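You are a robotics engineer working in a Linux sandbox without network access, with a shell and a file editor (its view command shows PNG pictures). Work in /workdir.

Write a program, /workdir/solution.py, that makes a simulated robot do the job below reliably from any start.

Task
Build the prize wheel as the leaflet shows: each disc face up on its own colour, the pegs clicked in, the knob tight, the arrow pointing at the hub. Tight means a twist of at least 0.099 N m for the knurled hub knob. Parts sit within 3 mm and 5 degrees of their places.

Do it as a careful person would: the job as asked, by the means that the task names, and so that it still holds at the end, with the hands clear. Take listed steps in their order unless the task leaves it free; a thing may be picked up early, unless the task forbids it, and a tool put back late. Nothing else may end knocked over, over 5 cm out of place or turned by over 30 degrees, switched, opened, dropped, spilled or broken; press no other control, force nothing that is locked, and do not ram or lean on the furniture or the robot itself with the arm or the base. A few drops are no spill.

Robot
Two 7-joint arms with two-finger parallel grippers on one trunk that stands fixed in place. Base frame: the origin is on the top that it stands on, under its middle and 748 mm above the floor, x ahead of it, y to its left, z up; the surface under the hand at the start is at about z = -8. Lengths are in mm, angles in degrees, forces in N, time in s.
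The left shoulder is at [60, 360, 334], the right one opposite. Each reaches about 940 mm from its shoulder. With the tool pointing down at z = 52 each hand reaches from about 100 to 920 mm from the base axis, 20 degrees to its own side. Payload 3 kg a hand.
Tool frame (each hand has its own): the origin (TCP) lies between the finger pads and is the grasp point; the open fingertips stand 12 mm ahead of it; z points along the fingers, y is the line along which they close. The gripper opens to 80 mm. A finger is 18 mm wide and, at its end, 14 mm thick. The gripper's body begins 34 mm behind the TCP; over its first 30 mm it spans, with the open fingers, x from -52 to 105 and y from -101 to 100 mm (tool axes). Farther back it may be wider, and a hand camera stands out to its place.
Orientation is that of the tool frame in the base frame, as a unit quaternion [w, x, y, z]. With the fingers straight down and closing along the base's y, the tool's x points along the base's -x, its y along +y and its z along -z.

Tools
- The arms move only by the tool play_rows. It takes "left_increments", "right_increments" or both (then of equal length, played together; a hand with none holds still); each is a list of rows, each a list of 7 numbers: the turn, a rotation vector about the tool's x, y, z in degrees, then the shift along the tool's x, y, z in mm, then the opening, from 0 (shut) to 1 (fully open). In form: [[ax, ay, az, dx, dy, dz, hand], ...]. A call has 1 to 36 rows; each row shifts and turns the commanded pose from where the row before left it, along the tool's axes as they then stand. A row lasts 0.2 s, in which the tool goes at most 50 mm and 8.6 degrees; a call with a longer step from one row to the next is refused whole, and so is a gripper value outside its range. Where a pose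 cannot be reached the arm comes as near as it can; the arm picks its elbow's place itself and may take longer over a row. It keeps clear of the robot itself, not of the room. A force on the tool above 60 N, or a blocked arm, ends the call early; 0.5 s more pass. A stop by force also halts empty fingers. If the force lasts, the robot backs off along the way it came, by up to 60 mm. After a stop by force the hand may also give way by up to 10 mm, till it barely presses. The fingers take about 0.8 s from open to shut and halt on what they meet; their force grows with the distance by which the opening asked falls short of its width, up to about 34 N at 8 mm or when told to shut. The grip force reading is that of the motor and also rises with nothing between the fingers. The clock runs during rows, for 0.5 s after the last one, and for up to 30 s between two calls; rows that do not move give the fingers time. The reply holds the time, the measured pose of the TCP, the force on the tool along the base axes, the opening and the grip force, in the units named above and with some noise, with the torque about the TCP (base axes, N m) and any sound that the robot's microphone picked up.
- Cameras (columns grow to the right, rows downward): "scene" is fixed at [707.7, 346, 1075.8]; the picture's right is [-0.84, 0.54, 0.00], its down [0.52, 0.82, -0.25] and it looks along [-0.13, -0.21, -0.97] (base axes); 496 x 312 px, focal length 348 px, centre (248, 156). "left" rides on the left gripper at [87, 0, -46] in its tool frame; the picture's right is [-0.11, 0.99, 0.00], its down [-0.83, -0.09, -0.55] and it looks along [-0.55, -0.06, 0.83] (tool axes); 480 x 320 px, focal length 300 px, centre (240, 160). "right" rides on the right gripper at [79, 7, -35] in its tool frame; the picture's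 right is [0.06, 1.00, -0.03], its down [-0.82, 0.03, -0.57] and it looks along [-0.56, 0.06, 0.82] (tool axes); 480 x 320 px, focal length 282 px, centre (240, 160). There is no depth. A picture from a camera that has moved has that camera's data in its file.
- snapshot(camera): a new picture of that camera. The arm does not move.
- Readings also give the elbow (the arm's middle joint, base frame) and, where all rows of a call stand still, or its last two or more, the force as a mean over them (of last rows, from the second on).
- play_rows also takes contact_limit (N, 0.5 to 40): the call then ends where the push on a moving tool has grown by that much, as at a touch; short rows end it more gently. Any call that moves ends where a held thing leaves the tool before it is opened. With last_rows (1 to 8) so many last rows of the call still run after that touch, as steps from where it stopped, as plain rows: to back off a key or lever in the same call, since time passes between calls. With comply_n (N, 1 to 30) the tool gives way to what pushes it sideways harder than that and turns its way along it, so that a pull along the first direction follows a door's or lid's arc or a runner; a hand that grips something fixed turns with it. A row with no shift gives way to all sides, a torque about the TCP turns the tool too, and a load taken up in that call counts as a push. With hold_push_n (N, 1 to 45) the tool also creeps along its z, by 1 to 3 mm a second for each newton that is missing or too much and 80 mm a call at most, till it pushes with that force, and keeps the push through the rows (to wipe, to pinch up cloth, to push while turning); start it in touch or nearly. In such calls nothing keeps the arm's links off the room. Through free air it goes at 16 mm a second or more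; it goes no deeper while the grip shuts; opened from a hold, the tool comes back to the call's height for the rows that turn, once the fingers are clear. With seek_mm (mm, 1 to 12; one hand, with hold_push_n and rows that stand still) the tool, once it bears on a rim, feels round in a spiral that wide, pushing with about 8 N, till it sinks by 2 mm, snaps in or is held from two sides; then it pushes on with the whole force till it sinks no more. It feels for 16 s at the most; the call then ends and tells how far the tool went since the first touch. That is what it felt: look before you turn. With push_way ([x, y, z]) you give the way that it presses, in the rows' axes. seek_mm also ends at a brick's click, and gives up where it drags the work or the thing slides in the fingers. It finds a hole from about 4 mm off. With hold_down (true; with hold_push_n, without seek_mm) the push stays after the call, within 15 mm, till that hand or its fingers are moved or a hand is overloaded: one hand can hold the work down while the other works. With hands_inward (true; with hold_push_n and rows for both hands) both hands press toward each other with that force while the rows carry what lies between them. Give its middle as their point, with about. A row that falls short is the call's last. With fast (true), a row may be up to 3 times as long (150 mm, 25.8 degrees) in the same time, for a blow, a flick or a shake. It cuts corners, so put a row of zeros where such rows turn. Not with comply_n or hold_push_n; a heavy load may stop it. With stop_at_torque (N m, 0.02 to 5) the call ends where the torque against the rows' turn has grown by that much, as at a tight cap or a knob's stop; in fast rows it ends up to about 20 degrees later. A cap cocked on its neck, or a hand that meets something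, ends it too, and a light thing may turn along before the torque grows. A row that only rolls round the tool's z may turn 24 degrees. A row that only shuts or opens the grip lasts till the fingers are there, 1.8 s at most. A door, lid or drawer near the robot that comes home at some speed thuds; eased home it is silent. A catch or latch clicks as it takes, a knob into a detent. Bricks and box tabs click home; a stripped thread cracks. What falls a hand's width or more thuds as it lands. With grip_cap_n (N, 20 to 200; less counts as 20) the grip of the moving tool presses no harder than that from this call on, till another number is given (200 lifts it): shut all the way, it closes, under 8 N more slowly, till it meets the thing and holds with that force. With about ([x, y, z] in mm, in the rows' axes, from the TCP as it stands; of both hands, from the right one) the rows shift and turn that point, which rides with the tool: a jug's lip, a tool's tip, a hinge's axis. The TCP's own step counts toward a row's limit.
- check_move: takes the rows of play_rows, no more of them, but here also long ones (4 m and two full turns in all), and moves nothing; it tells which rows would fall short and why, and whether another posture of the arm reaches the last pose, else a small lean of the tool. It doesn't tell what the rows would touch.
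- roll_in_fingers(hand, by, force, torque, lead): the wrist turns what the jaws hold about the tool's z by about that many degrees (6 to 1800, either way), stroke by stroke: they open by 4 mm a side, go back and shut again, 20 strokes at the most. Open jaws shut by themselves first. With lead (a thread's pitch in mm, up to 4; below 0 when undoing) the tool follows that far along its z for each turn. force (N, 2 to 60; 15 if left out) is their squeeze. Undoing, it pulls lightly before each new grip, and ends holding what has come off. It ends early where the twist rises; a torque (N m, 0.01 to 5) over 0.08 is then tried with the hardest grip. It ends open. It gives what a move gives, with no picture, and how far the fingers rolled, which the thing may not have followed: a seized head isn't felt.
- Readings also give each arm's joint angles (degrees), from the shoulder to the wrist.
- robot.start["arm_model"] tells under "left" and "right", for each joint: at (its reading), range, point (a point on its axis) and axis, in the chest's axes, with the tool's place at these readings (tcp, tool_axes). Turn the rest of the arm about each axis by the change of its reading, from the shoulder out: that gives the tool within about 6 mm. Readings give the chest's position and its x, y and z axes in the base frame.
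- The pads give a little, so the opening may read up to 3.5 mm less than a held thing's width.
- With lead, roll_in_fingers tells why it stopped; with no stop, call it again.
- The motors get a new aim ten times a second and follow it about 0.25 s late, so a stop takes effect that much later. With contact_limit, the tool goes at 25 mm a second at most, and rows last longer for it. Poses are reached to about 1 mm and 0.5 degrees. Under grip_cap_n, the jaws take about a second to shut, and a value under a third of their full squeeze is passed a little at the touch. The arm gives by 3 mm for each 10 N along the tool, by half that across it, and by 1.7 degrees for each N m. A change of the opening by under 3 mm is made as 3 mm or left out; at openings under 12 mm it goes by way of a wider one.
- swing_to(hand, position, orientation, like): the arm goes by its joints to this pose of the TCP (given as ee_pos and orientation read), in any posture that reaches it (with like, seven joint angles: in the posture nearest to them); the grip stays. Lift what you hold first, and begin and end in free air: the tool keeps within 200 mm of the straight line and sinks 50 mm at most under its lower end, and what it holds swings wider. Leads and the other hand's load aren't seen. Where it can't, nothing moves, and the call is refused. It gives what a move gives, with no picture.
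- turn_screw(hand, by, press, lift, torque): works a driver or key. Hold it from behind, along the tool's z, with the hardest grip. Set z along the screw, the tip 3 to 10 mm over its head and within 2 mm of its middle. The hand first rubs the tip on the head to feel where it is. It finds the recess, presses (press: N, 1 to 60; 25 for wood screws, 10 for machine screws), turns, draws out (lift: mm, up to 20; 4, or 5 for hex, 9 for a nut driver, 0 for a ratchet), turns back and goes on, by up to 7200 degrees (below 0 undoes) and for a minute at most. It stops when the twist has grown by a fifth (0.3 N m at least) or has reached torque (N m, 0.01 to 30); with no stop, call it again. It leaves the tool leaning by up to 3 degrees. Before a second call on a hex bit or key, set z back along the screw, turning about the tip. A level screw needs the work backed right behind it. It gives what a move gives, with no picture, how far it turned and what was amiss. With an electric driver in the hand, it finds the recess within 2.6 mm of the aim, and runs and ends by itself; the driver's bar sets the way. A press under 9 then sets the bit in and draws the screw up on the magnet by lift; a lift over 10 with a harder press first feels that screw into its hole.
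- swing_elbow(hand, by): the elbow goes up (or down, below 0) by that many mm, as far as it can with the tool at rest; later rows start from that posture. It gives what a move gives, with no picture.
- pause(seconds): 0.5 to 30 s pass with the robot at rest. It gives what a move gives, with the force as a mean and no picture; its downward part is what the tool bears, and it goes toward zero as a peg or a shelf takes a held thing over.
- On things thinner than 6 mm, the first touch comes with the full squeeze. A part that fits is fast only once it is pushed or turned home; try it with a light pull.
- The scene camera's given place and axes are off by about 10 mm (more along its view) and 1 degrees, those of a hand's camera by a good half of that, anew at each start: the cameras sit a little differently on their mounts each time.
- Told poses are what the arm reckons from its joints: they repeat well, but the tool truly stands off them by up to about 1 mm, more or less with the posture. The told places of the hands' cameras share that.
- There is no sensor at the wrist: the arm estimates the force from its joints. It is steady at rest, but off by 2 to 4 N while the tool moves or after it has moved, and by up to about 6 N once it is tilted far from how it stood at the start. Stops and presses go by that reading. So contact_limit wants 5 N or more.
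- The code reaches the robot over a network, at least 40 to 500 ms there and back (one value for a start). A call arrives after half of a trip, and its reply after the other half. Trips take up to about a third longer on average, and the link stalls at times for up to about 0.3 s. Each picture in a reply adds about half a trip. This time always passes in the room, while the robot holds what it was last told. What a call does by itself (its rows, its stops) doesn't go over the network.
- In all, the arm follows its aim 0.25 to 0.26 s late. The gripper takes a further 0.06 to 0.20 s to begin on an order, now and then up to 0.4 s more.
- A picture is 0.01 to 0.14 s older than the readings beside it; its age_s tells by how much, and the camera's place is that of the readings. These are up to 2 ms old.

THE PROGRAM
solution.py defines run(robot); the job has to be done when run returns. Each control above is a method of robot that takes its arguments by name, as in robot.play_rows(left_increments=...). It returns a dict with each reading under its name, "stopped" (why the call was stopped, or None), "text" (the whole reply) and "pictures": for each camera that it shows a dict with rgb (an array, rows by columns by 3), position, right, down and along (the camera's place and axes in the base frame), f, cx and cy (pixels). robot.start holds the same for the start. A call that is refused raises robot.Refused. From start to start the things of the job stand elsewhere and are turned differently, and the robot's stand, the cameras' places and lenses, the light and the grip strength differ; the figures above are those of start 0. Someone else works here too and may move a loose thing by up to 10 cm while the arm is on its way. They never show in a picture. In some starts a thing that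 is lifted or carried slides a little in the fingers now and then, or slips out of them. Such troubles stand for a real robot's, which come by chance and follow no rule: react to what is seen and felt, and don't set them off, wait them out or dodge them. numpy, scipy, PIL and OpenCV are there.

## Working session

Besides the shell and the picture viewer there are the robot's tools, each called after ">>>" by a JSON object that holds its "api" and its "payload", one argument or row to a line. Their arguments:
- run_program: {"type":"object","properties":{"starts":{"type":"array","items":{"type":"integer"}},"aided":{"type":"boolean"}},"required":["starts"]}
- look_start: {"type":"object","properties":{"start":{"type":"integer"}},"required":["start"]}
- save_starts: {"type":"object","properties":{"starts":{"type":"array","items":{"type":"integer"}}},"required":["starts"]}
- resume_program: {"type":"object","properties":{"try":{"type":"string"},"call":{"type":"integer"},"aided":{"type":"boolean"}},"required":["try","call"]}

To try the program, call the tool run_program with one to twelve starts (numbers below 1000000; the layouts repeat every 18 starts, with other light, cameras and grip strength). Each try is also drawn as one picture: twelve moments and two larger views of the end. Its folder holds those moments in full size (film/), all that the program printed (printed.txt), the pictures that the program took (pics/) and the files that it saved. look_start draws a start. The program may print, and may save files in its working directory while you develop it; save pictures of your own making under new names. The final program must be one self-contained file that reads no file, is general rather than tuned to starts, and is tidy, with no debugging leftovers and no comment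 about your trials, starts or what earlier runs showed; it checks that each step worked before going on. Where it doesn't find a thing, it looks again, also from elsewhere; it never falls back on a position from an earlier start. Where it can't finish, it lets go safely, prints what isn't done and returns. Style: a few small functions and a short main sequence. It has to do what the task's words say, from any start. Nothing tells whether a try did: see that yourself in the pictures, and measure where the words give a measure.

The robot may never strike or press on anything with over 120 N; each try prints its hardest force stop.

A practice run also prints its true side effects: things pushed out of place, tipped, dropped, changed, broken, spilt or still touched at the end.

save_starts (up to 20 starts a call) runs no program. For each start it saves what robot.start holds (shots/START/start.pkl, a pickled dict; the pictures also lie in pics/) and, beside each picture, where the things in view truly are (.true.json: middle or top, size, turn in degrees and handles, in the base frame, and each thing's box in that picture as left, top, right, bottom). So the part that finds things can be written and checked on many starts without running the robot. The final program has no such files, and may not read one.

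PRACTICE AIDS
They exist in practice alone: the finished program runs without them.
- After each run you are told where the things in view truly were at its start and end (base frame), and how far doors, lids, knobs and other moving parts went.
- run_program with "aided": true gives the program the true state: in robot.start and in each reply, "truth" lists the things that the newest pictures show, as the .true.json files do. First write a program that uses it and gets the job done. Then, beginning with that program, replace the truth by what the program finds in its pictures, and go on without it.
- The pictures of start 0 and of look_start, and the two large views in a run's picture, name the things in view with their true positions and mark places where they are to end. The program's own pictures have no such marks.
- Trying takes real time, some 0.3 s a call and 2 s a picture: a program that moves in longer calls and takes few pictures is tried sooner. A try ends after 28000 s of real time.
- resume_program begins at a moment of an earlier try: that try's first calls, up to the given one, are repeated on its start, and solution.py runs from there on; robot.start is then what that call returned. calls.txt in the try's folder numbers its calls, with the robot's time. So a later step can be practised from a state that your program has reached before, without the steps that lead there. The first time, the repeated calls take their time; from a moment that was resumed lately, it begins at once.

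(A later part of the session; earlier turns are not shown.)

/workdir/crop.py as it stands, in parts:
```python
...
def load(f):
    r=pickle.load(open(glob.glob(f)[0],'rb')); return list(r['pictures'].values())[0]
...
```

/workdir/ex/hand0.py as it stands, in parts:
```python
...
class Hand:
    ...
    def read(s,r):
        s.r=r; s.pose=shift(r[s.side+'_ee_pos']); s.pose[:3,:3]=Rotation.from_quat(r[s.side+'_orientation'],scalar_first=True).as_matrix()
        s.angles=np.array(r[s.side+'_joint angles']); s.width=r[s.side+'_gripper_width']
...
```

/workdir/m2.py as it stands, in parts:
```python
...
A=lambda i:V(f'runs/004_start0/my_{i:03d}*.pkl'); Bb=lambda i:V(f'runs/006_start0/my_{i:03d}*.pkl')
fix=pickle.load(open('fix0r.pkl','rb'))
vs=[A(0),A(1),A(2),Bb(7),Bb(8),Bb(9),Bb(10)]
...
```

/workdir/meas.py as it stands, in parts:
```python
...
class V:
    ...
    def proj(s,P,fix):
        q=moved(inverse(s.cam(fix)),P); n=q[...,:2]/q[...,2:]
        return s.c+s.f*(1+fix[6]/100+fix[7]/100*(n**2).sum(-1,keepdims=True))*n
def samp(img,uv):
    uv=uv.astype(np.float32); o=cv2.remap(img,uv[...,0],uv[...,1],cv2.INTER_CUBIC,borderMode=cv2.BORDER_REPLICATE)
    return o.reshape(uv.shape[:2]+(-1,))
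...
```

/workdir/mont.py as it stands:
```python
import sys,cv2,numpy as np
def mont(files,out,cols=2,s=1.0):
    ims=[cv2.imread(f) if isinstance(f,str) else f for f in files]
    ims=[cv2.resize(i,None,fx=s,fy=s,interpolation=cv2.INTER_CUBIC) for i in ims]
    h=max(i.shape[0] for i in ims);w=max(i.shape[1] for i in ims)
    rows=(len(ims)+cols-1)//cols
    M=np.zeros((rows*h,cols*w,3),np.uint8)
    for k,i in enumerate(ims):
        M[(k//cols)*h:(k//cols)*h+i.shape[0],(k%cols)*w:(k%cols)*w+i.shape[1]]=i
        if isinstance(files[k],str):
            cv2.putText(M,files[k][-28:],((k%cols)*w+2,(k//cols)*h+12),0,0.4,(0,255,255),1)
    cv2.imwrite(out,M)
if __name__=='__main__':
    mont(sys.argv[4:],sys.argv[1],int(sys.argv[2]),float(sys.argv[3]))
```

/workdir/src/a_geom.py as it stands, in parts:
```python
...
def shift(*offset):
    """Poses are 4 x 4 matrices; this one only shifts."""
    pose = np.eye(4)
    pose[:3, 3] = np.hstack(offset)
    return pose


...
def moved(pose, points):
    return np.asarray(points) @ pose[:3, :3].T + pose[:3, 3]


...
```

```bash
cd /workdir && cat ex/hand0.py ex/e7.py && cat meas.py
```

```text
import pickle
DOWN = turn(Y*180)
def down(p,yaw=0): return shift(p)@turn(Z*yaw)@DOWN
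def frame(p,z,x):
    z=unit(np.array(z,float)); x=np.array(x,float); x=unit(x-z*(x@z)); P=shift(p); P[:3,:3]=np.c_[x,np.cross(z,x),z]; return P
N=[0]
class Hand:
    def __init__(s,robot,side):
        s.robot,s.side=robot,side
        s.read(robot.start); s.aim=s.pose; s.opening=min(80,s.width)
    def read(s,r):
        s.r=r; s.pose=shift(r[s.side+'_ee_pos']); s.pose[:3,:3]=Rotation.from_quat(r[s.side+'_orientation'],scalar_first=True).as_matrix()
        s.angles=np.array(r[s.side+'_joint angles']); s.width=r[s.side+'_gripper_width']
    def call(s,name,tag='',**k):
        r=getattr(s.robot,name)(**k); s.read(r)
        extra={k:v for k,v in r.items() if not k.startswith(('left_','right_','chest','text','time','truth','pictures','left joints','right joints','stopped in')) and v}
        if tag or extra: print(tag,name,r['time'],r[s.side+'_ee_pos'],'F',r[s.side+'_ft_force'],'M',r[s.side+'_torque'],'w',s.width,r[s.side+'_gripper_force'],{k:str(v)[-60:] if 'stop' not in k else str(v)[24:80] for k,v in extra.items()} or '')
        if name not in('play_rows','pause') or r['stopped'] or 'hold_push_n' in k or 'comply_n' in k or np.linalg.norm((s.aim-s.pose)[:3,3])>3: s.aim=s.pose
        return r
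    def play(s,rows,tag='',**k):
        return s.call('play_rows',tag,**{s.side+'_increments':[[float(x) for x in r]+[s.opening/80] for r in rows]},**k)
    def move(s,*goals,step=40,tag='',**k):
        rows=[]; P=s.aim
        for G in goals:
            rv=turn_of(inverse(P)@G); d=(G-P)[:3,3]; n=max(1,int(np.ceil(max(np.linalg.norm(d)/step,np.linalg.norm(rv)/8))))
            for i in range(n):
                Q=shift(d/n)@P@turn(rv/n); rows.append((np.r_[rv/n,P[:3,:3].T@d/n],Q)); P=Q
        for i in range(0,len(rows),36):
            s.aim=rows[i:i+36][-1][1]
            r=s.play([x[0] for x in rows[i:i+36]],tag,**k)
            if r['stopped']: break
        return r
    def fine(s,G):
        s.move(G)
        for i in range(4):
            e=(G-s.pose)[:3,3]
            if np.linalg.norm(e[:2])<.35: break
            s.move(shift(e*.7)@s.aim)
        print('fine',i,np.round((G-s.pose)[:3,3],1))
    def grip(s,w,tag='',**k):
        s.opening=w; return s.play([np.zeros(6)],tag,**k)
    def push(s,n,tag,rows=5,**k): return s.play([np.zeros(6)]*rows,tag,hold_push_n=n,**k)
    def swing(s,G,like):
        return s.call('swing_to','swing',hand=s.side,position=G[:3,3].tolist(),orientation=Rotation.from_matrix(G[:3,:3]).as_quat(scalar_first=True).tolist(),like=like)
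    def snap(s,tag='',cam=None):
        cam=cam or s.side
        s.call('pause',seconds=.5)
        r=s.robot.snapshot(camera=cam); r=dict(s.r,**r)
        cv2.imwrite(f'my_{N[0]:03d}_{cam}_{tag}.png',r['pictures'][cam]['rgb'][...,::-1]); pickle.dump(r,open(f'my_{N[0]:03d}_{cam}_{tag}.pkl','wb')); N[0]+=1
def up(P,d): return shift(Z*d)@P
def travel(s,G,height=None,settle=2):
    if not hasattr(s,'J'): s.J=Joints(s.robot.start['arm_model'][s.side],shift(s.robot.start['chest position']))
    sol=[q for q in (s.J.solve(G,seed) for seed in [s.angles]+[[20,10,0,120,0,50,q7] for q7 in(-150,60)]) if q is not None]
    if not sol: print('unreachable',G[:3,3]); return
    q=min(sol,key=lambda q:np.abs(q-s.angles).max()+2*abs(q[2]))
    A=s.aim; B=G
    if height is not None: A=up(A,max(0,height-A[2,3])); B=up(B,max(0,height-B[2,3]))
    n=int(max(np.linalg.norm((A-B)[:3,3])/60,np.abs(q-s.angles).max()/15))+1
    path=[A]
    for t in np.linspace(0,1,n+1)[1:-1]:
        P=s.J.forward(s.angles+t*(q-s.angles))[0]; P[:3,3]=(A+t*(B-A))[:3,3]; path.append(P)
    path+=[B,G]
    rows=[]; P=s.aim
    for G in path:
        rv=turn_of(inverse(P)@G); d=(G-P)[:3,3]; n=int(np.ceil(max(np.linalg.norm(d)/65,np.linalg.norm(rv)/22)-1e-3))
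        for i in range(n):
            Q=shift(d/n)@P@turn(rv/n); rows.append((np.r_[rv/n,P[:3,:3].T@d/n],Q)); P=Q
    rows+=[(np.zeros(6),P)]*settle
    for i in range(0,len(rows),36):
        s.aim=rows[i:i+36][-1][1]
        r=s.play([x[0] for x in rows[i:i+36]],fast=True)
    e=np.linalg.norm((G-s.pose)[:3,3])
    print('travel',s.side,r['time'],len(rows),'err %.1f %.1f'%(e,np.linalg.norm(turn_of(inverse(G)@s.pose))),s.angles.round().astype(int).tolist(),q.round().astype(int).tolist())
Hand.travel=travel
def mount(s):
    p=s.robot.start['pictures'][s.side]; C=shift(p['position']); C[:3,:3]=np.array([p['right'],p['down'],p['along']]).T
    return inverse(s.pose)@C
def look(s,tg,dist,tag,yaw=0,slant=0):
    C=shift(tg)@turn(Z*yaw)@turn(-Y*slant)@frame([0,0,dist],-Z,Y)
    G=C@inverse(s.mount); G[:3,:3]=Rotation.from_matrix(G[:3,:3]).as_matrix()
    s.travel(G); snap2(s,tag)
def snap2(s,tag,cam=None):
    cam=cam or s.side
    r=s.robot.snapshot(camera=cam); r=dict(s.r,**r); s.truth=r.get('truth')
    cv2.imwrite(f'my_{N[0]:03d}_{cam}_{tag}.png',r['pictures'][cam]['rgb'][...,::-1]); pickle.dump(r,open(f'my_{N[0]:03d}_{cam}_{tag}.pkl','wb')); N[0]+=1
def run(robot):
    print(robot.start.keys())
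    robot.start=dict(robot.pause(seconds=.5),arm_model=ARM)
    R=Hand(robot,'right'); L=Hand(robot,'left')
    W=np.array([509.2,13.9])
    def pick(H,G,w,tag):
        H.opening=w; H.travel(up(G,25),130,0); H.move(G,contact_limit=8); H.grip(0,tag+' grip')
    def tr(n): print([(t['name'],t['centre'],t['tilt'],t['foot_top_z']) for t in robot.snapshot(camera='left')['truth'] if n in t['name'] and 'box' in t and t['centre'][1]<125 and t['centre'][0]<640])
    pick(L,down([480,348,21.7],-7),60,'disc')
    G=down([*(W+polar(65.1,-6.7)),48.8],-7)
    L.travel(up(G,15),115); L.fine(up(G,7)); snap2(L,'disc'); L.move(up(G,-2),contact_limit=6,tag='desc'); L.grip(52); L.travel(up(G,70)); snap2(L,'disc');tr('green')
    pick(L,down([571,255,35],0),30,'peg')
    G=down([*(W+polar(95.6,-36.7)),62.4],-37)
    L.travel(up(G,20),125); L.fine(up(G,11)); snap2(L,'peg'); L.move(up(G,-2),contact_limit=6,tag='desc')
    L.push(12,'seek',seek_mm=3); snap2(L,'peg')
    L.push(25,'push',rows=8); L.push(40,'push',rows=8); snap2(L,'peg')
    L.grip(25); L.travel(up(G,70)); snap2(L,'peg');tr('peg')
    a=at_height(polar(1,YAW),0)
    pick(L,down(np.array([PX,PY,5.8])-6.5*a,YAW),30,'lying')
    L.travel(down([473,230,200],0),130); snap2(L,'held')
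    R.opening=24; R.travel(frame([520,50,250],[-.55,.83,0],[-1,0,0])); snap2(R,'side')
    L.travel(down([473,200,200],-90)); snap2(R,'front')
    L.travel(down([473,130,240],-90)); snap2(R,'front')
    L.travel(down([473,230,240],-90))
    zl=np.array([0,-.707,-.707]); xl=np.array([0,.707,-.707]); P=frame([520,270,140],zl,xl)
    L.travel(P)
    c=moved(P,[-6.5,0,7.5])
    G=frame(c-xl*(12+4),xl,-X)
    R.travel(G@shift(0,0,-50)); snap2(R,'ho'); snap2(R,'ho','scene')
    print(robot.check_move(right_increments=[[0,0,0,0,0,5,.3]]*14)['text'])
    R.move(G@shift(0,0,-20),tag='near'); snap2(R,'ho')
    R.move(G,contact_limit=6,tag='at'); print(G[:3,3]); snap2(R,'ho'); snap2(R,'ho','left')
exec(open('src/a_geom.py').read())
import pickle,glob
from mont import mont
class V:
    def __init__(s,f):
        r=pickle.load(open(glob.glob(f)[0],'rb')); s.name,p=list(r['pictures'].items())[0]; s.r=r
        s.rgb=p['rgb'].astype(np.float32); s.f=p['f']; s.c=np.array([p['cx'],p['cy']])-.5
        s.T=shift(p['position']); s.T[:3,:3]=Rotation.from_matrix(np.array([p['right'],p['down'],p['along']]).T).as_matrix()
    def cam(s,fix): return s.T@shift(fix[:3])@turn(fix[3:6])
    def proj(s,P,fix):
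        q=moved(inverse(s.cam(fix)),P); n=q[...,:2]/q[...,2:]
        return s.c+s.f*(1+fix[6]/100+fix[7]/100*(n**2).sum(-1,keepdims=True))*n
def samp(img,uv):
    uv=uv.astype(np.float32); o=cv2.remap(img,uv[...,0],uv[...,1],cv2.INTER_CUBIC,borderMode=cv2.BORDER_REPLICATE)
    return o.reshape(uv.shape[:2]+(-1,))
def visible(solids,P,eye):
    ray=P[:,None]+unit(eye-P)[:,None]*np.r_[.5,1,2,3,4.5,6,8:70:3][:,None]
    return np.min([s.distance(ray).min(1) for s in solids],0)>-.1
def fit(views,model,x0,free,tone,fix0,freefix=[],widths=(6,4,3,2,1.5,1.5),crease=False,draw=None,mm=250,minG=4,feet=True,gain=1.2):
    x=dict(x0); fix=np.array(fix0,float)
    def world(x,v,fix):
        T,solids,used=model(x); eye=moved(inverse(T),v.cam(fix)[:3,3])
        return T,solids,eye,np.vstack([solids[i].edges(eye) for i in used])
    for w in widths:
        M=[]
        for v in views:
            T,solids,eye,E=world(x,v,fix)
            ok=visible(solids,E[:,:3],eye)&((E[:,9]>0)|crease)
            if not feet: ok&=E[:,8]>=0
            uv=v.proj(moved(T,E[:,:3]),fix); t=unit(v.proj(moved(T,E[:,:3]+.1*E[:,3:6]),fix)-uv); n=t[:,::-1]*[1,-1]
            n*=np.sign(((v.proj(moved(T,E[:,:3]+.1*E[:,6:9]),fix)-uv)*n).sum(1))[:,None]
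            ok&=(uv[:,0]>5)&(uv[:,0]<474)&(uv[:,1]>5)&(uv[:,1]<getattr(v,'vmax',250))
            s=np.arange(-w-1,w+1.01,.25); img=cv2.GaussianBlur(tone(v.rgb),(0,0),.6)
            pr=sum(samp(img,uv[:,None]+t[:,None]*k+n[:,None]*s[:,None]) for k in(-1,0,1))/3
            g=(pr[:,:-4]-pr[:,4:]); g=g[...,0] if g.shape[-1]==1 else np.linalg.norm(g,axis=-1); s=s[2:-2]
            pk=(g[:,1:-1]>=g[:,:-2])&(g[:,1:-1]>g[:,2:]); k=np.argmax(pk*g[:,1:-1]*np.exp(-.5*(s[1:-1]/w)**2),1)+1; i=np.arange(len(k))
            ok&=pk[i,k-1]&(g[i,k]>minG)
            d=s[k]+.25*.5*(g[i,k-1]-g[i,k+1])/(g[i,k-1]-2*g[i,k]+g[i,k+1]-1e-9)
            M.append((v,ok,(uv+n*d[:,None])[ok],n[ok]))
        def unpack(p):
            xx=dict(x); xx.update(zip(free,p)); f=fix.copy(); f[freefix]=p[len(free):]; return xx,f
        def res(p,split=False):
            xx,f=unpack(p); out=[]
            for v,ok,tg,n in M:
                T,_,_,E=world(xx,v,f); out.append(((v.proj(moved(T,E[ok,:3]),f)-tg)*n).sum(1))
            return out if split else np.concatenate(out+[(p-p0)*.3])
        p0=np.r_[[x[k] for k in free],fix[freefix]]
        r=least_squares(lambda d:res(p0+d),0*p0,loss='cauchy',f_scale=max(.3,w/5),max_nfev=15,x_scale=1.,jac=lambda d:np.array([(res(p0+d+1e-4*e)-res(p0+d-1e-4*e))/2e-4 for e in np.eye(len(d))]).T)
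        x,fix=unpack(p0+r.x)
    print({k:round(float(x[k]),2) for k in free},'fix',list(np.round(fix,3).tolist()) if freefix else '')
    for (v,ok,tg,n),e in zip(M,res(p0+r.x,True)):
        if len(e)>3: print('   n',len(e),'mad %.2f'%np.median(abs(e)),'bias %.2f'%np.median(e),'shift',np.round(np.linalg.lstsq(n,np.clip(e,-1,1),rcond=None)[0],2),end=';')
    print()
    if draw is not None:
        ims=[]
        for v,ok,tg,n in M:
            T,solids,eye,E=world(x,v,fix); vis=visible(solids,E[:,:3],eye); uv=v.proj(moved(T,E[vis,:3]),fix); c=(uv.min(0)+uv.max(0))/2
            sc=440/(np.ptp(uv,axis=0).max()*1.15)
            im=cv2.convertScaleAbs(cv2.warpAffine(v.rgb[...,::-1].copy(),np.c_[np.eye(2)*sc,220-sc*c],(440,440),flags=cv2.INTER_CUBIC),alpha=gain)
            for p in (uv-c)*sc+220: cv2.circle(im,(int(p[0]*16),int(p[1]*16)),16,(255,255,0),-1,cv2.LINE_AA,4)
            ims.append(im)
        if isinstance(draw,list): draw+=ims
        else: mont(ims,draw,4)
    return x,fix
white=lambda a:a.min(-1)
colour=lambda a:a
```

```bash
cd /workdir && (echo "PX,PY,YAW = 697.9,115.9,-133.4"; cat ex/e7.py) > ex/e7b.py && cat src/a_geom.py src/b_kin.py ex/arm.py ex/hand0.py ex/e7b.py > solution.py
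```

```text
(no output)
```

>>> {"api": "resume_program", "payload": {
  "try": "008_start0",
  "call": 80,
  "aided": true
}}

```text
start 0: the program ran to its end; ended at 322 s after 54 calls; force stops 0; side effects: pw peg3 is still touched; picture: runs/011_start0/film.png
truly, at the start (base frame, mm): prize wheel stand middle [511.0, 15.0, 30.0], turned 95.0 degrees; nylon bearing middle [642.0, -191.0, 11.0], turned 160.0 degrees; six-colour prize wheel middle [468.0, -267.0, 23.0], turned -127.0 degrees; red prize disc middle [514.0, 431.0, 12.0], turned 16.0 degrees; green prize disc middle [480.0, 348.0, 12.0], turned 98.0 degrees; orange prize disc middle [368.0, 284.0, 12.0], turned 136.0 degrees; blue prize disc middle [426.0, 438.0, 12.0], turned 64.0 degrees; purple prize disc middle [430.0, 264.0, 12.0], turned -127.0 degrees; pointer post middle [631.0, -354.0, 42.0], turned -149.0 degrees; arrow pointer middle [589.0, 513.0, -2.0], turned 98.0 degrees; rim peg middle [586.0, 158.0, -2.0], turned -55.0 degrees; rim peg middle [571.0, 255.0, 22.0], turned 24.0 degrees; rim peg middle [592.0, 339.0, 22.0], turned 128.0 degrees; rim peg middle [695.0, 117.0, -2.0], turned -157.0 degrees; rim peg middle [657.0, 218.0, 10.0], turned 156.0 degrees; rim peg middle [656.0, 270.0, 10.0], turned 85.0 degrees
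truly, at the end (base frame, mm): prize wheel stand middle [509.0, 14.0, 30.0], turned 95.0 degrees; six-colour prize wheel middle [509.0, 14.0, 42.0], turned -130.0 degrees; red prize disc middle [514.0, 431.0, 12.0], turned 16.0 degrees; green prize disc middle [573.0, 3.0, 39.0], turned 96.0 degrees; purple prize disc middle [430.0, 264.0, 12.0], turned -127.0 degrees; pointer post middle [619.0, -361.0, 42.0], turned -142.0 degrees; arrow pointer middle [589.0, 513.0, -2.0], turned 98.0 degrees; rim peg middle [584.0, 161.0, -2.0], turned -56.0 degrees; rim peg middle [583.0, -47.0, 51.0], turned -20.0 degrees; rim peg middle [592.0, 339.0, 22.0], turned 128.0 degrees; rim peg middle [522.0, 256.0, 143.0], turned 69.0 degrees; rim peg middle [657.0, 218.0, 10.0], turned 156.0 degrees; rim peg middle [656.0, 270.0, 10.0], turned 85.0 degrees; knurled hub knob middle [509.0, 14.0, 70.0], turned -41.0 degrees; wheel parts board middle [540.0, 325.0, 3.0], turned 74.0 degrees; red station plug middle [496.0, 533.0, -2.0], turned 90.0 degrees
34.2 
travel left 250.0 11 err 0.7 0.3 [9, 40, 27, 109, -27, 38, 45] [29, 36, 5, 110, -6, 34, 31]
fine 3 [ 0.6 -0.3 -0.3]
desc play_rows 257.0 [573.0, 6.0, 49.6] F [0.3, 0.1, 1.9] M [0.04, 0.01, -0.02] w 43.2 33.8 {'stopped': 'and): the force on the tool changed by as much as was as'}
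travel left 260.3 4 err 0.7 0.5 [7, 33, 29, 110, -24, 42, 42] [29, 30, 6, 111, -4, 40, 30]
[]
travel left 263.7 8 err 1.5 0.4 [-13, 27, 22, 131, -23, 25, 28] [11, 25, 1, 132, -1, 23, 12]
peg grip play_rows 266.9 [572.2, 255.0, 34.3] F [-0.2, 0.3, 1.2] M [-0.01, 0.17, -0.06] w 11.1 33.8 
travel left 269.8 10 err 0.5 0.3 [9, 45, 32, 99, -31, 45, 19] [29, 39, 9, 100, -9, 41, 6]
fine 0 [ 0.1 -0.1 -0.1]
desc play_rows 272.7 [586.2, -43.9, 68.8] F [-0.6, 0.4, 3.0] M [-0.01, 0.08, 0.03] w 11.1 33.9 {'stopped': 'and): the force on the tool changed by as much as was as'}
seek play_rows 281.7 [581.8, -45.3, 66.8] F [-0.2, 0.7, 2.8] M [0.01, 0.02, -0.04] w 11.1 34.8 {'stopped': 'and): it sank and bears again, or is held from two sides', 'the left tool went since the first touch': '[-4.5, -1.4, -0.2]'}
push play_rows 284.6 [582.6, -46.1, 65.6] F [-6.6, 6.2, 23.6] M [0.07, 0.18, -0.05] w 11.1 34.9 
push play_rows 287.1 [585.1, -48.2, 58.4] F [-3.2, 4.4, 31.2] M [0.05, 0.04, -0.06] w 11.1 33.8 {'heard': 'snap'}
travel left 291.3 4 err 17.3 0.6 [9, 40, 32, 100, -28, 48, 17] [29, 34, 10, 101, -8, 46, 5]
[]
travel left 295.6 12 err 0.1 0.3 [-13, 59, 41, 90, -47, 50, -88] [23, 48, -3, 93, 3, 39, -115]
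lying grip play_rows 298.7 [702.3, 120.0, 6.2] F [-0.4, -0.1, 2.7] M [-0.01, 0.18, 0.08] w 10.8 33.9 
travel left 301.9 12 err 1.5 0.4 [-22, -9, 40, 148, 9, 39, 11] [17, -7, 0, 149, 0, 38, 17]
travel right 304.8 8 err 0.9 0.2 [22, 34, -1, 104, 81, 98, -49] [20, 35, 1, 104, 80, 98, -49]
travel left 307.7 8 err 1.6 0.3 [-10, -6, 32, 147, 6, 39, -73] [23, -6, -1, 147, 0, 38, -69]
travel left 310.1 5 err 0.7 0.4 [-7, -7, 36, 140, 5, 46, -65] [28, -5, 1, 140, 0, 46, -61]
travel left 312.3 5 err 1.3 0.4 [-14, -14, 31, 147, 10, 46, -81] [18, -12, -1, 147, 0, 45, -72]
travel left 314.6 7 err 2.1 0.3 [-19, 12, 18, 139, 59, 50, -139] [0, 11, -1, 139, 63, 53, -142]
travel right 316.8 7 err 0.7 0.3 [53, 34, -4, 100, 76, 30, -13] [51, 34, -2, 100, 74, 29, -12]
every row is in reach
near play_rows 319.2 [519.3, 234.6, 165.2] F [0.9, 3.6, 2.7] M [-0.41, -0.06, 0.31] w 24.3 0.1 
at play_rows 321.3 [519.7, 248.4, 150.8] F [-0.8, 0.4, 2.8] M [-0.25, -0.13, 0.2] w 24.3 0.1 
[520.         248.78850506 150.60489322]
```

```bash
cd /workdir && head -5 runs/011_start0/printed.txt; ls runs/011_start0; python3 mont.py v/a.png 4 1 runs/011_start0/my_*.png
```

```text
dict_keys(['stopped', 'text', 'time', 'left_ee_pos', 'left_orientation', 'left_ft_force', 'left_torque', 'left_gripper_width', 'left_gripper_force', 'left_joint angles', 'left_elbow', 'right_ee_pos', 'right_orientation', 'right_ft_force', 'right_torque', 'right_gripper_width', 'right_gripper_force', 'right_joint angles', 'right_elbow', 'chest position', 'chest axes', 'taken', 'truth', 'pictures', 'arm_model'])
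travel left 243.5 7 err 1.0 0.4 [-21, 18, 18, 150, -23, 14, 11] [4, 17, -2, 151, 2, 12, -7]
disc grip play_rows 247.0 [479.1, 347.9, 22.2] F [0.8, 0.4, 2.5] M [0.0, 0.24, 0.06] w 43.2 34.2 
travel left 250.0 11 err 0.7 0.3 [9, 40, 27, 109, -27, 38, 45] [29, 36, 5, 110, -6, 34, 31]
fine 3 [ 0.6 -0.3 -0.3]
calls.txt
film
film.png
my_000_left_disc.pkl
my_000_left_disc.png
my_001_left_disc.pkl
my_001_left_disc.png
my_002_left_peg.pkl
my_002_left_peg.png
my_003_left_peg.pkl
my_003_left_peg.png
my_004_left_peg.pkl
my_004_left_peg.png
my_005_left_peg.pkl
my_005_left_peg.png
my_006_left_held.pkl
my_006_left_held.png
my_007_right_side.pkl
my_007_right_side.png
my_008_right_front.pkl
my_008_right_front.png
my_009_right_front.pkl
my_009_right_front.png
my_010_right_ho.pkl
my_010_right_ho.png
my_011_scene_ho.pkl
my_011_scene_ho.png
my_012_right_ho.pkl
my_012_right_ho.png
my_013_right_ho.pkl
my_013_right_ho.png
my_014_left_ho.pkl
my_014_left_ho.png
pics
printed.txt
solution.py
```

View /workdir/v/a.png

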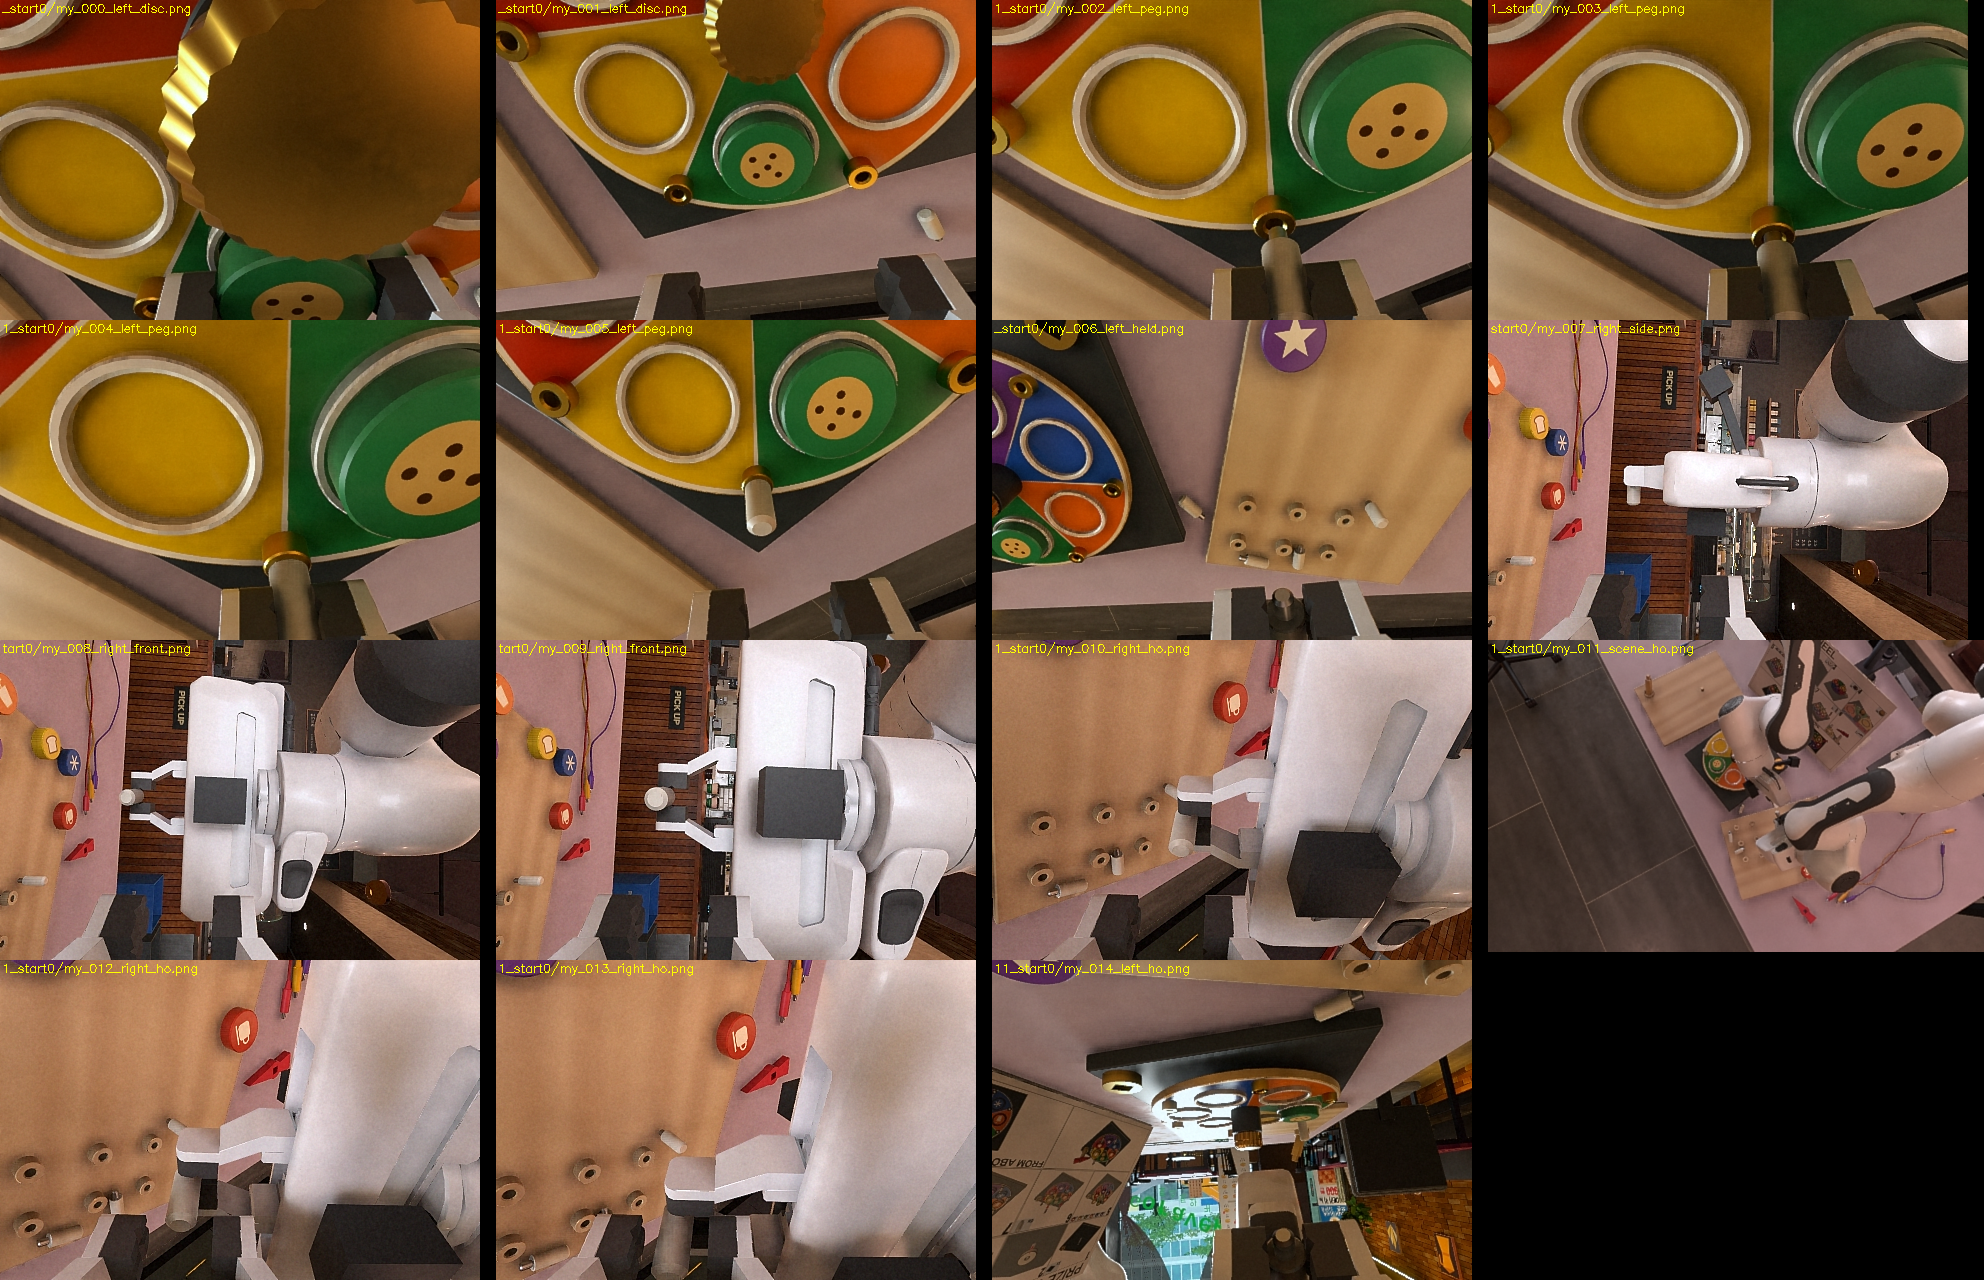

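```bash
cd /workdir
cat > m4.py <<'E'
exec(open('meas.py').read())
fix=np.r_[pickle.load(open('fix0r.pkl','rb'))]
print(fix)
fix=np.r_[fix,0,0][:8]
ims=[]
for f,plane in (('007','xz'),('008','yz')):
    v=V(f'runs/011_start0/my_{f}*.pkl'); r=v.r
    P=shift(r['left_ee_pos']); P[:3,:3]=Rotation.from_quat(r['left_orientation'],scalar_first=True).as_matrix()
    a,z=np.meshgrid(np.arange(-130,130,1/3.5),np.arange(-200,30,1/3.5))
    pts=np.stack([a,0*a,z],-1) if plane=='xz' else np.stack([0*a-12,a,z],-1)
    im=samp(v.rgb,v.proj(moved(P,pts),fix)).clip(0,255).astype(np.uint8)[...,::-1].copy()
    for k in range(-120,130,20):
        x=int((k+130)*3.5); cv2.line(im,(x,0),(x,im.shape[0]),(0,255,0),1); cv2.putText(im,str(k),(x,12),0,.4,(0,255,255))
    for k in range(-200,30,20):
        y=int((k+200)*3.5); cv2.line(im,(0,y),(im.shape[1],y),(0,255,0),1); cv2.putText(im,str(k),(0,y),0,.4,(0,255,255))
    ims.append(im)
cv2.imwrite('v/a.png',np.hstack(ims))
E
python3 m4.py
```

```text
[  7.60560973  -0.02789745 -23.11676576   0.08445869   0.74858064
  -0.1680576    0.           0.        ]
```

View /workdir/v/a.png

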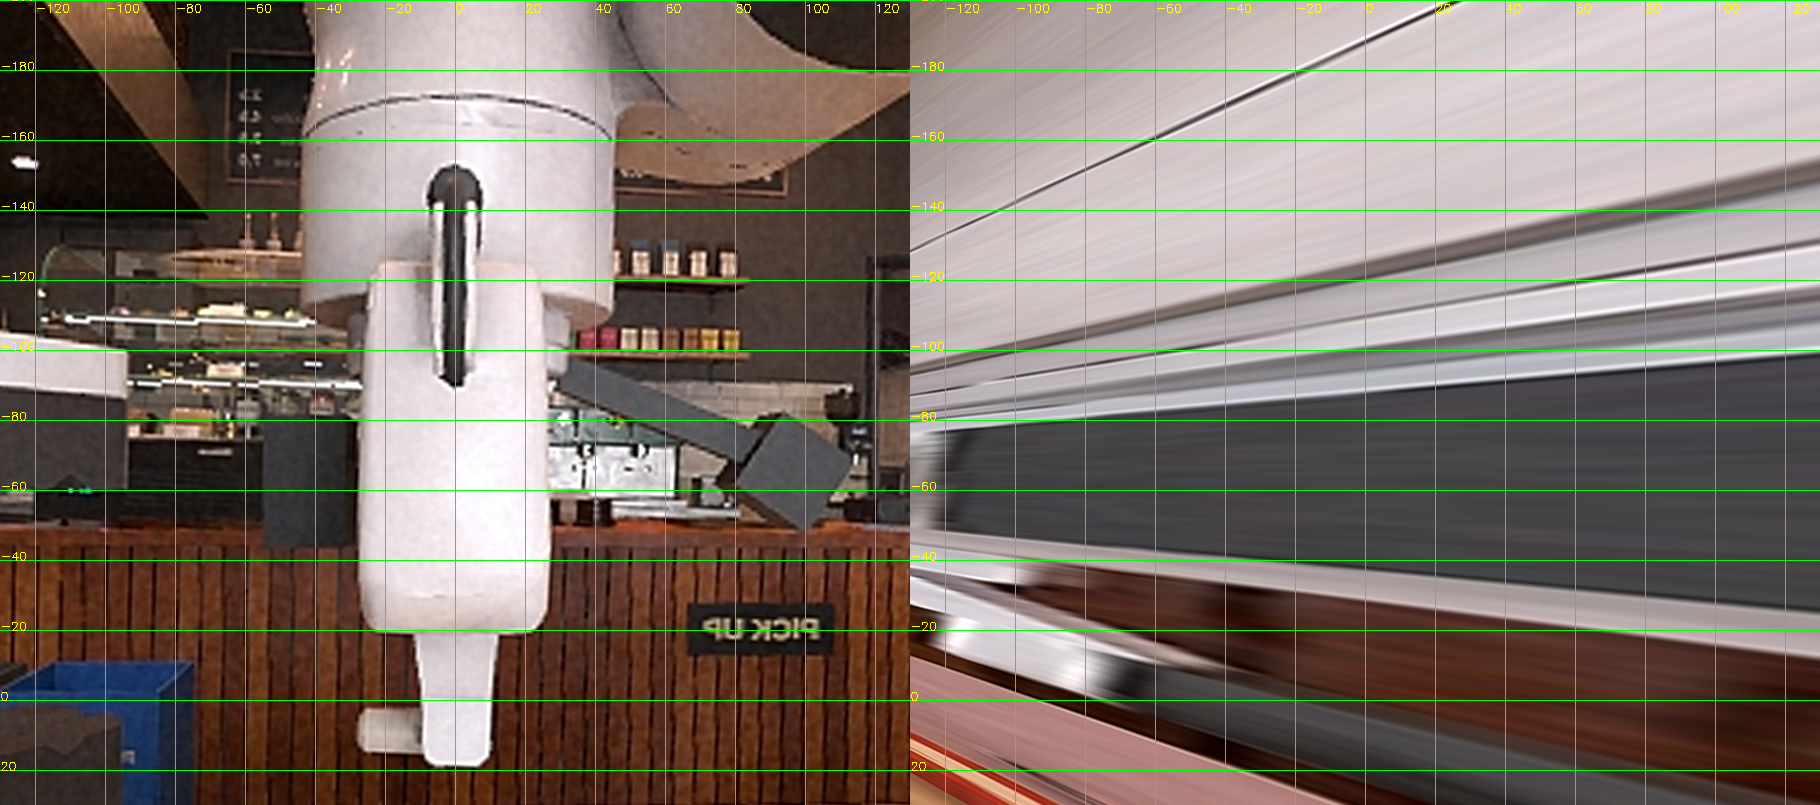

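```bash
cd /workdir && sed -i "s/^    a,z=np.meshgrid/    if plane=='yz': P=shift(473,200,200)@turn(-90*Z)@turn(180*Y)\n    a,z=np.meshgrid/; s/for f,plane in .*/for f,plane in (('008','yz'),):/" m4.py && python3 m4.py
```

```text
[  7.60560973  -0.02789745 -23.11676576   0.08445869   0.74858064
  -0.1680576    0.           0.        ]
```

View /workdir/v/a.png

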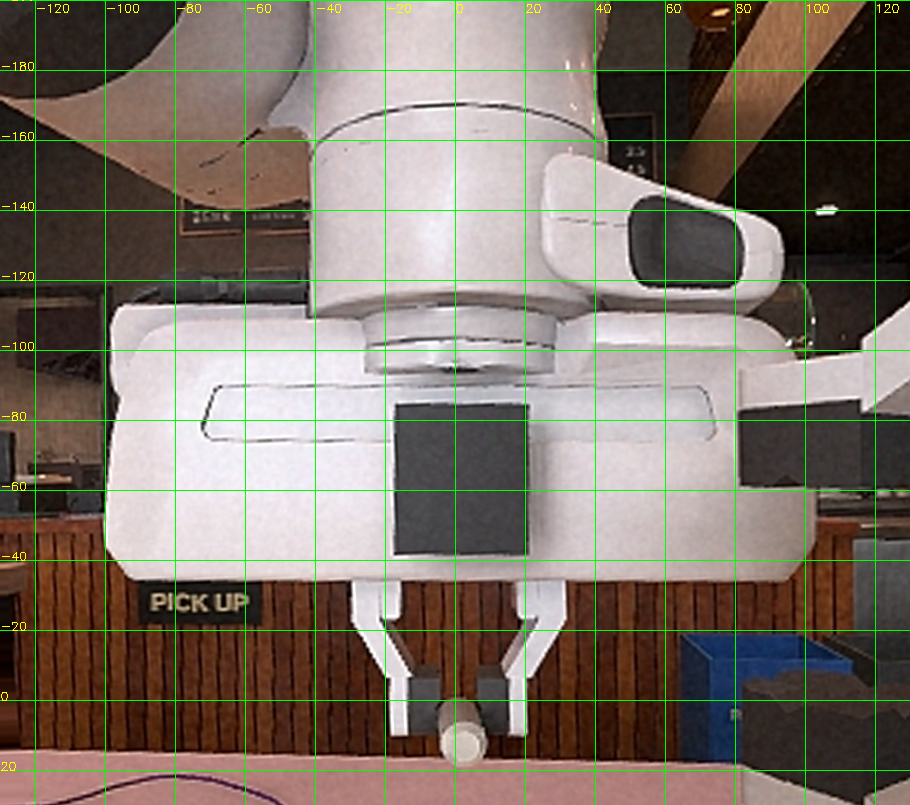

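```bash
cd /workdir
cut -c1-110 runs/008_start0/calls.txt | sed -n 44,64p; tail -3 runs/011_start0/calls.txt | cut -c1-150
```

```text
44 72.7 s play_rows
45 73.7 s play_rows
46 74.8 s play_rows
47 75.8 s play_rows
48 77.1 s pause
49 77.4 s snapshot
50 79.1 s play_rows
51 80.4 s pause
52 80.7 s snapshot
53 145.4 s roll_in_fingers
54 146.7 s pause
55 146.9 s snapshot
56 206.4 s roll_in_fingers
57 207.5 s play_rows
58 208.7 s play_rows
59 210.0 s pause
60 210.3 s snapshot
61 213.2 s play_rows
62 215.4 s play_rows
63 217.5 s play_rows
64 218.8 s pause
132 321.3 s play_rows
133 321.6 s snapshot
134 322.1 s snapshot
```

```bash
cd /workdir && cut -c1-130 runs/008_start0/printed.txt | head -30; sed -n 25,43p runs/008_start0/calls.txt | tr '\n' ';'
```

```text
bearing grip play_rows 6.3 [641.1, -191.6, 18.3] F [1.8, 1.3, 1.0] M [-0.07, 0.27, 0.08] w 53.2 33.7 
fine 1 [-0.2  0.1  0.4]
desc play_rows 17.3 [510.5, 15.2, 72.1] F [1.9, -0.1, 1.5] M [-0.12, 0.21, 0.0] w 53.2 33.9 {'stopped': "stopped in row 1 (right h
seek play_rows 25.6 [508.7, 11.7, 33.9] F [1.4, 1.9, -0.2] M [-0.1, 0.11, 0.09] w 53.2 33.4 {'stopped': 'stopped in row 5 (right h
desc play_rows 26.8 [508.8, 11.8, 33.9] F [2.4, 1.9, 0.9] M [-0.3, 0.16, 0.04] w 53.2 33.9 {'stopped': "stopped in row 1 (right ha
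wheel grip play_rows 37.8 [468.2, -266.8, 31.8] F [0.8, -3.3, 2.3] M [-0.48, 0.45, -0.01] w 34.3 34.1 
fine 0 [ 0.2 -0.2 -0.3]
desc play_rows 47.6 [511.3, 14.7, 92.7] F [1.5, 0.3, -5.9] M [0.08, 0.09, -0.02] w 34.3 33.6 {'stopped': "stopped in row 1 (right 
seek play_rows 52.9 [510.2, 13.2, 51.0] F [1.3, 0.8, -3.2] M [0.13, 0.23, 0.17] w 34.3 34.0 {'stopped': 'stopped in row 5 (right h
desc play_rows 54.1 [510.2, 13.2, 51.0] F [1.1, 0.6, -3.5] M [0.1, 0.09, 0.12] w 34.3 34.3 {'stopped': "stopped in row 1 (right ha
 play_rows 63.5 [643.1, -296.6, 28.4] F [4.2, 1.5, 0.9] M [-0.09, 0.32, 0.04] w 55.4 0.0 {'stopped': "stopped in row 1 (right hand
knob grip play_rows 64.9 [642.8, -296.3, 28.3] F [3.0, 2.2, 0.8] M [-0.06, 0.27, 0.12] w 31.1 33.9 
fine 3 [-0.2  0.4 -2.9]
desc play_rows 79.1 [511.9, 14.1, 87.7] F [-0.6, 0.4, 3.4] M [-0.09, 0.17, 0.2] w 31.3 33.7 {'stopped': "stopped in row 4 (right h
roll roll_in_fingers 145.4 [509.3, 14.7, 84.4] F [1.4, 1.4, -0.9] M [-0.27, 0.09, 0.25] w 48.3 0.1 {'fingers rolled': 990.0, 'stro
roll roll_in_fingers 206.4 [509.5, 13.8, 82.2] F [4.3, -0.7, -0.2] M [0.0, 0.42, 0.16] w 48.3 0.1 {'stopped': 'the twist at the wr
25 43.4 s play_rows;26 44.4 s play_rows;27 45.7 s pause;28 46.0 s snapshot;29 47.6 s play_rows;30 52.9 s play_rows;31 54.1 s play_rows;32 55.3 s play_rows;33 56.7 s play_rows;34 58.0 s pause;35 58.4 s snapshot;36 62.1 s play_rows;37 63.5 s play_rows;38 64.9 s play_rows;39 66.3 s play_rows;40 67.6 s pause;41 67.9 s snapshot;42 70.7 s play_rows;43 71.7 s play_rows;
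```

```bash
cd /workdir && ls runs/004_start0/my*png runs/006_start0/my*png | tr '\n' ' '; python3 mont.py v/a.png 4 1 runs/0{09,10}_start*/my_019*.png | head -3; grep -n -i arrow m3.py | cut -c1-400
```

```text
runs/004_start0/my_000_right_stand.png runs/004_start0/my_001_right_spindle.png runs/004_start0/my_002_right_socket.png runs/004_start0/my_003_right_wheel.png runs/004_start0/my_004_right_wheel.png runs/004_start0/my_005_right_bearing.png runs/004_start0/my_006_right_post.png runs/004_start0/my_007_right_post.png runs/004_start0/my_008_left_board.png runs/004_start0/my_009_left_pegs.png runs/004_start0/my_010_left_pegs.png runs/004_start0/my_011_left_pegs.png runs/004_start0/my_012_left_arrow.png runs/004_start0/my_013_left_disc.png runs/004_start0/my_014_left_shut.png runs/004_start0/my_015_scene_.png runs/006_start0/my_000_right_wheel.png runs/006_start0/my_001_right_wheel.png runs/006_start0/my_002_right_wheel.png runs/006_start0/my_003_right_wheel.png runs/006_start0/my_004_right_wheel.png runs/006_start0/my_005_right_wheel.png runs/006_start0/my_006_right_wheel.png runs/006_start0/my_007_right_stand.png runs/006_start0/my_008_right_stand.png runs/006_start0/my_009_right_stand.png runs/006_start0/my_010_right_stand.png 24:def arrow(x):
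33:fit([A(12),A(14)],arrow,dict(x=c[0],y=c[1],yaw=yaw,tip=56,tail=36,w=13,r=12,a0=50,a1=140,hole=10.5),['x','y','yaw','tip','tail','w','r','a0','a1','hole'],colour,fix,widths=(5,3,2,1.5),crease=True,draw=D)
```

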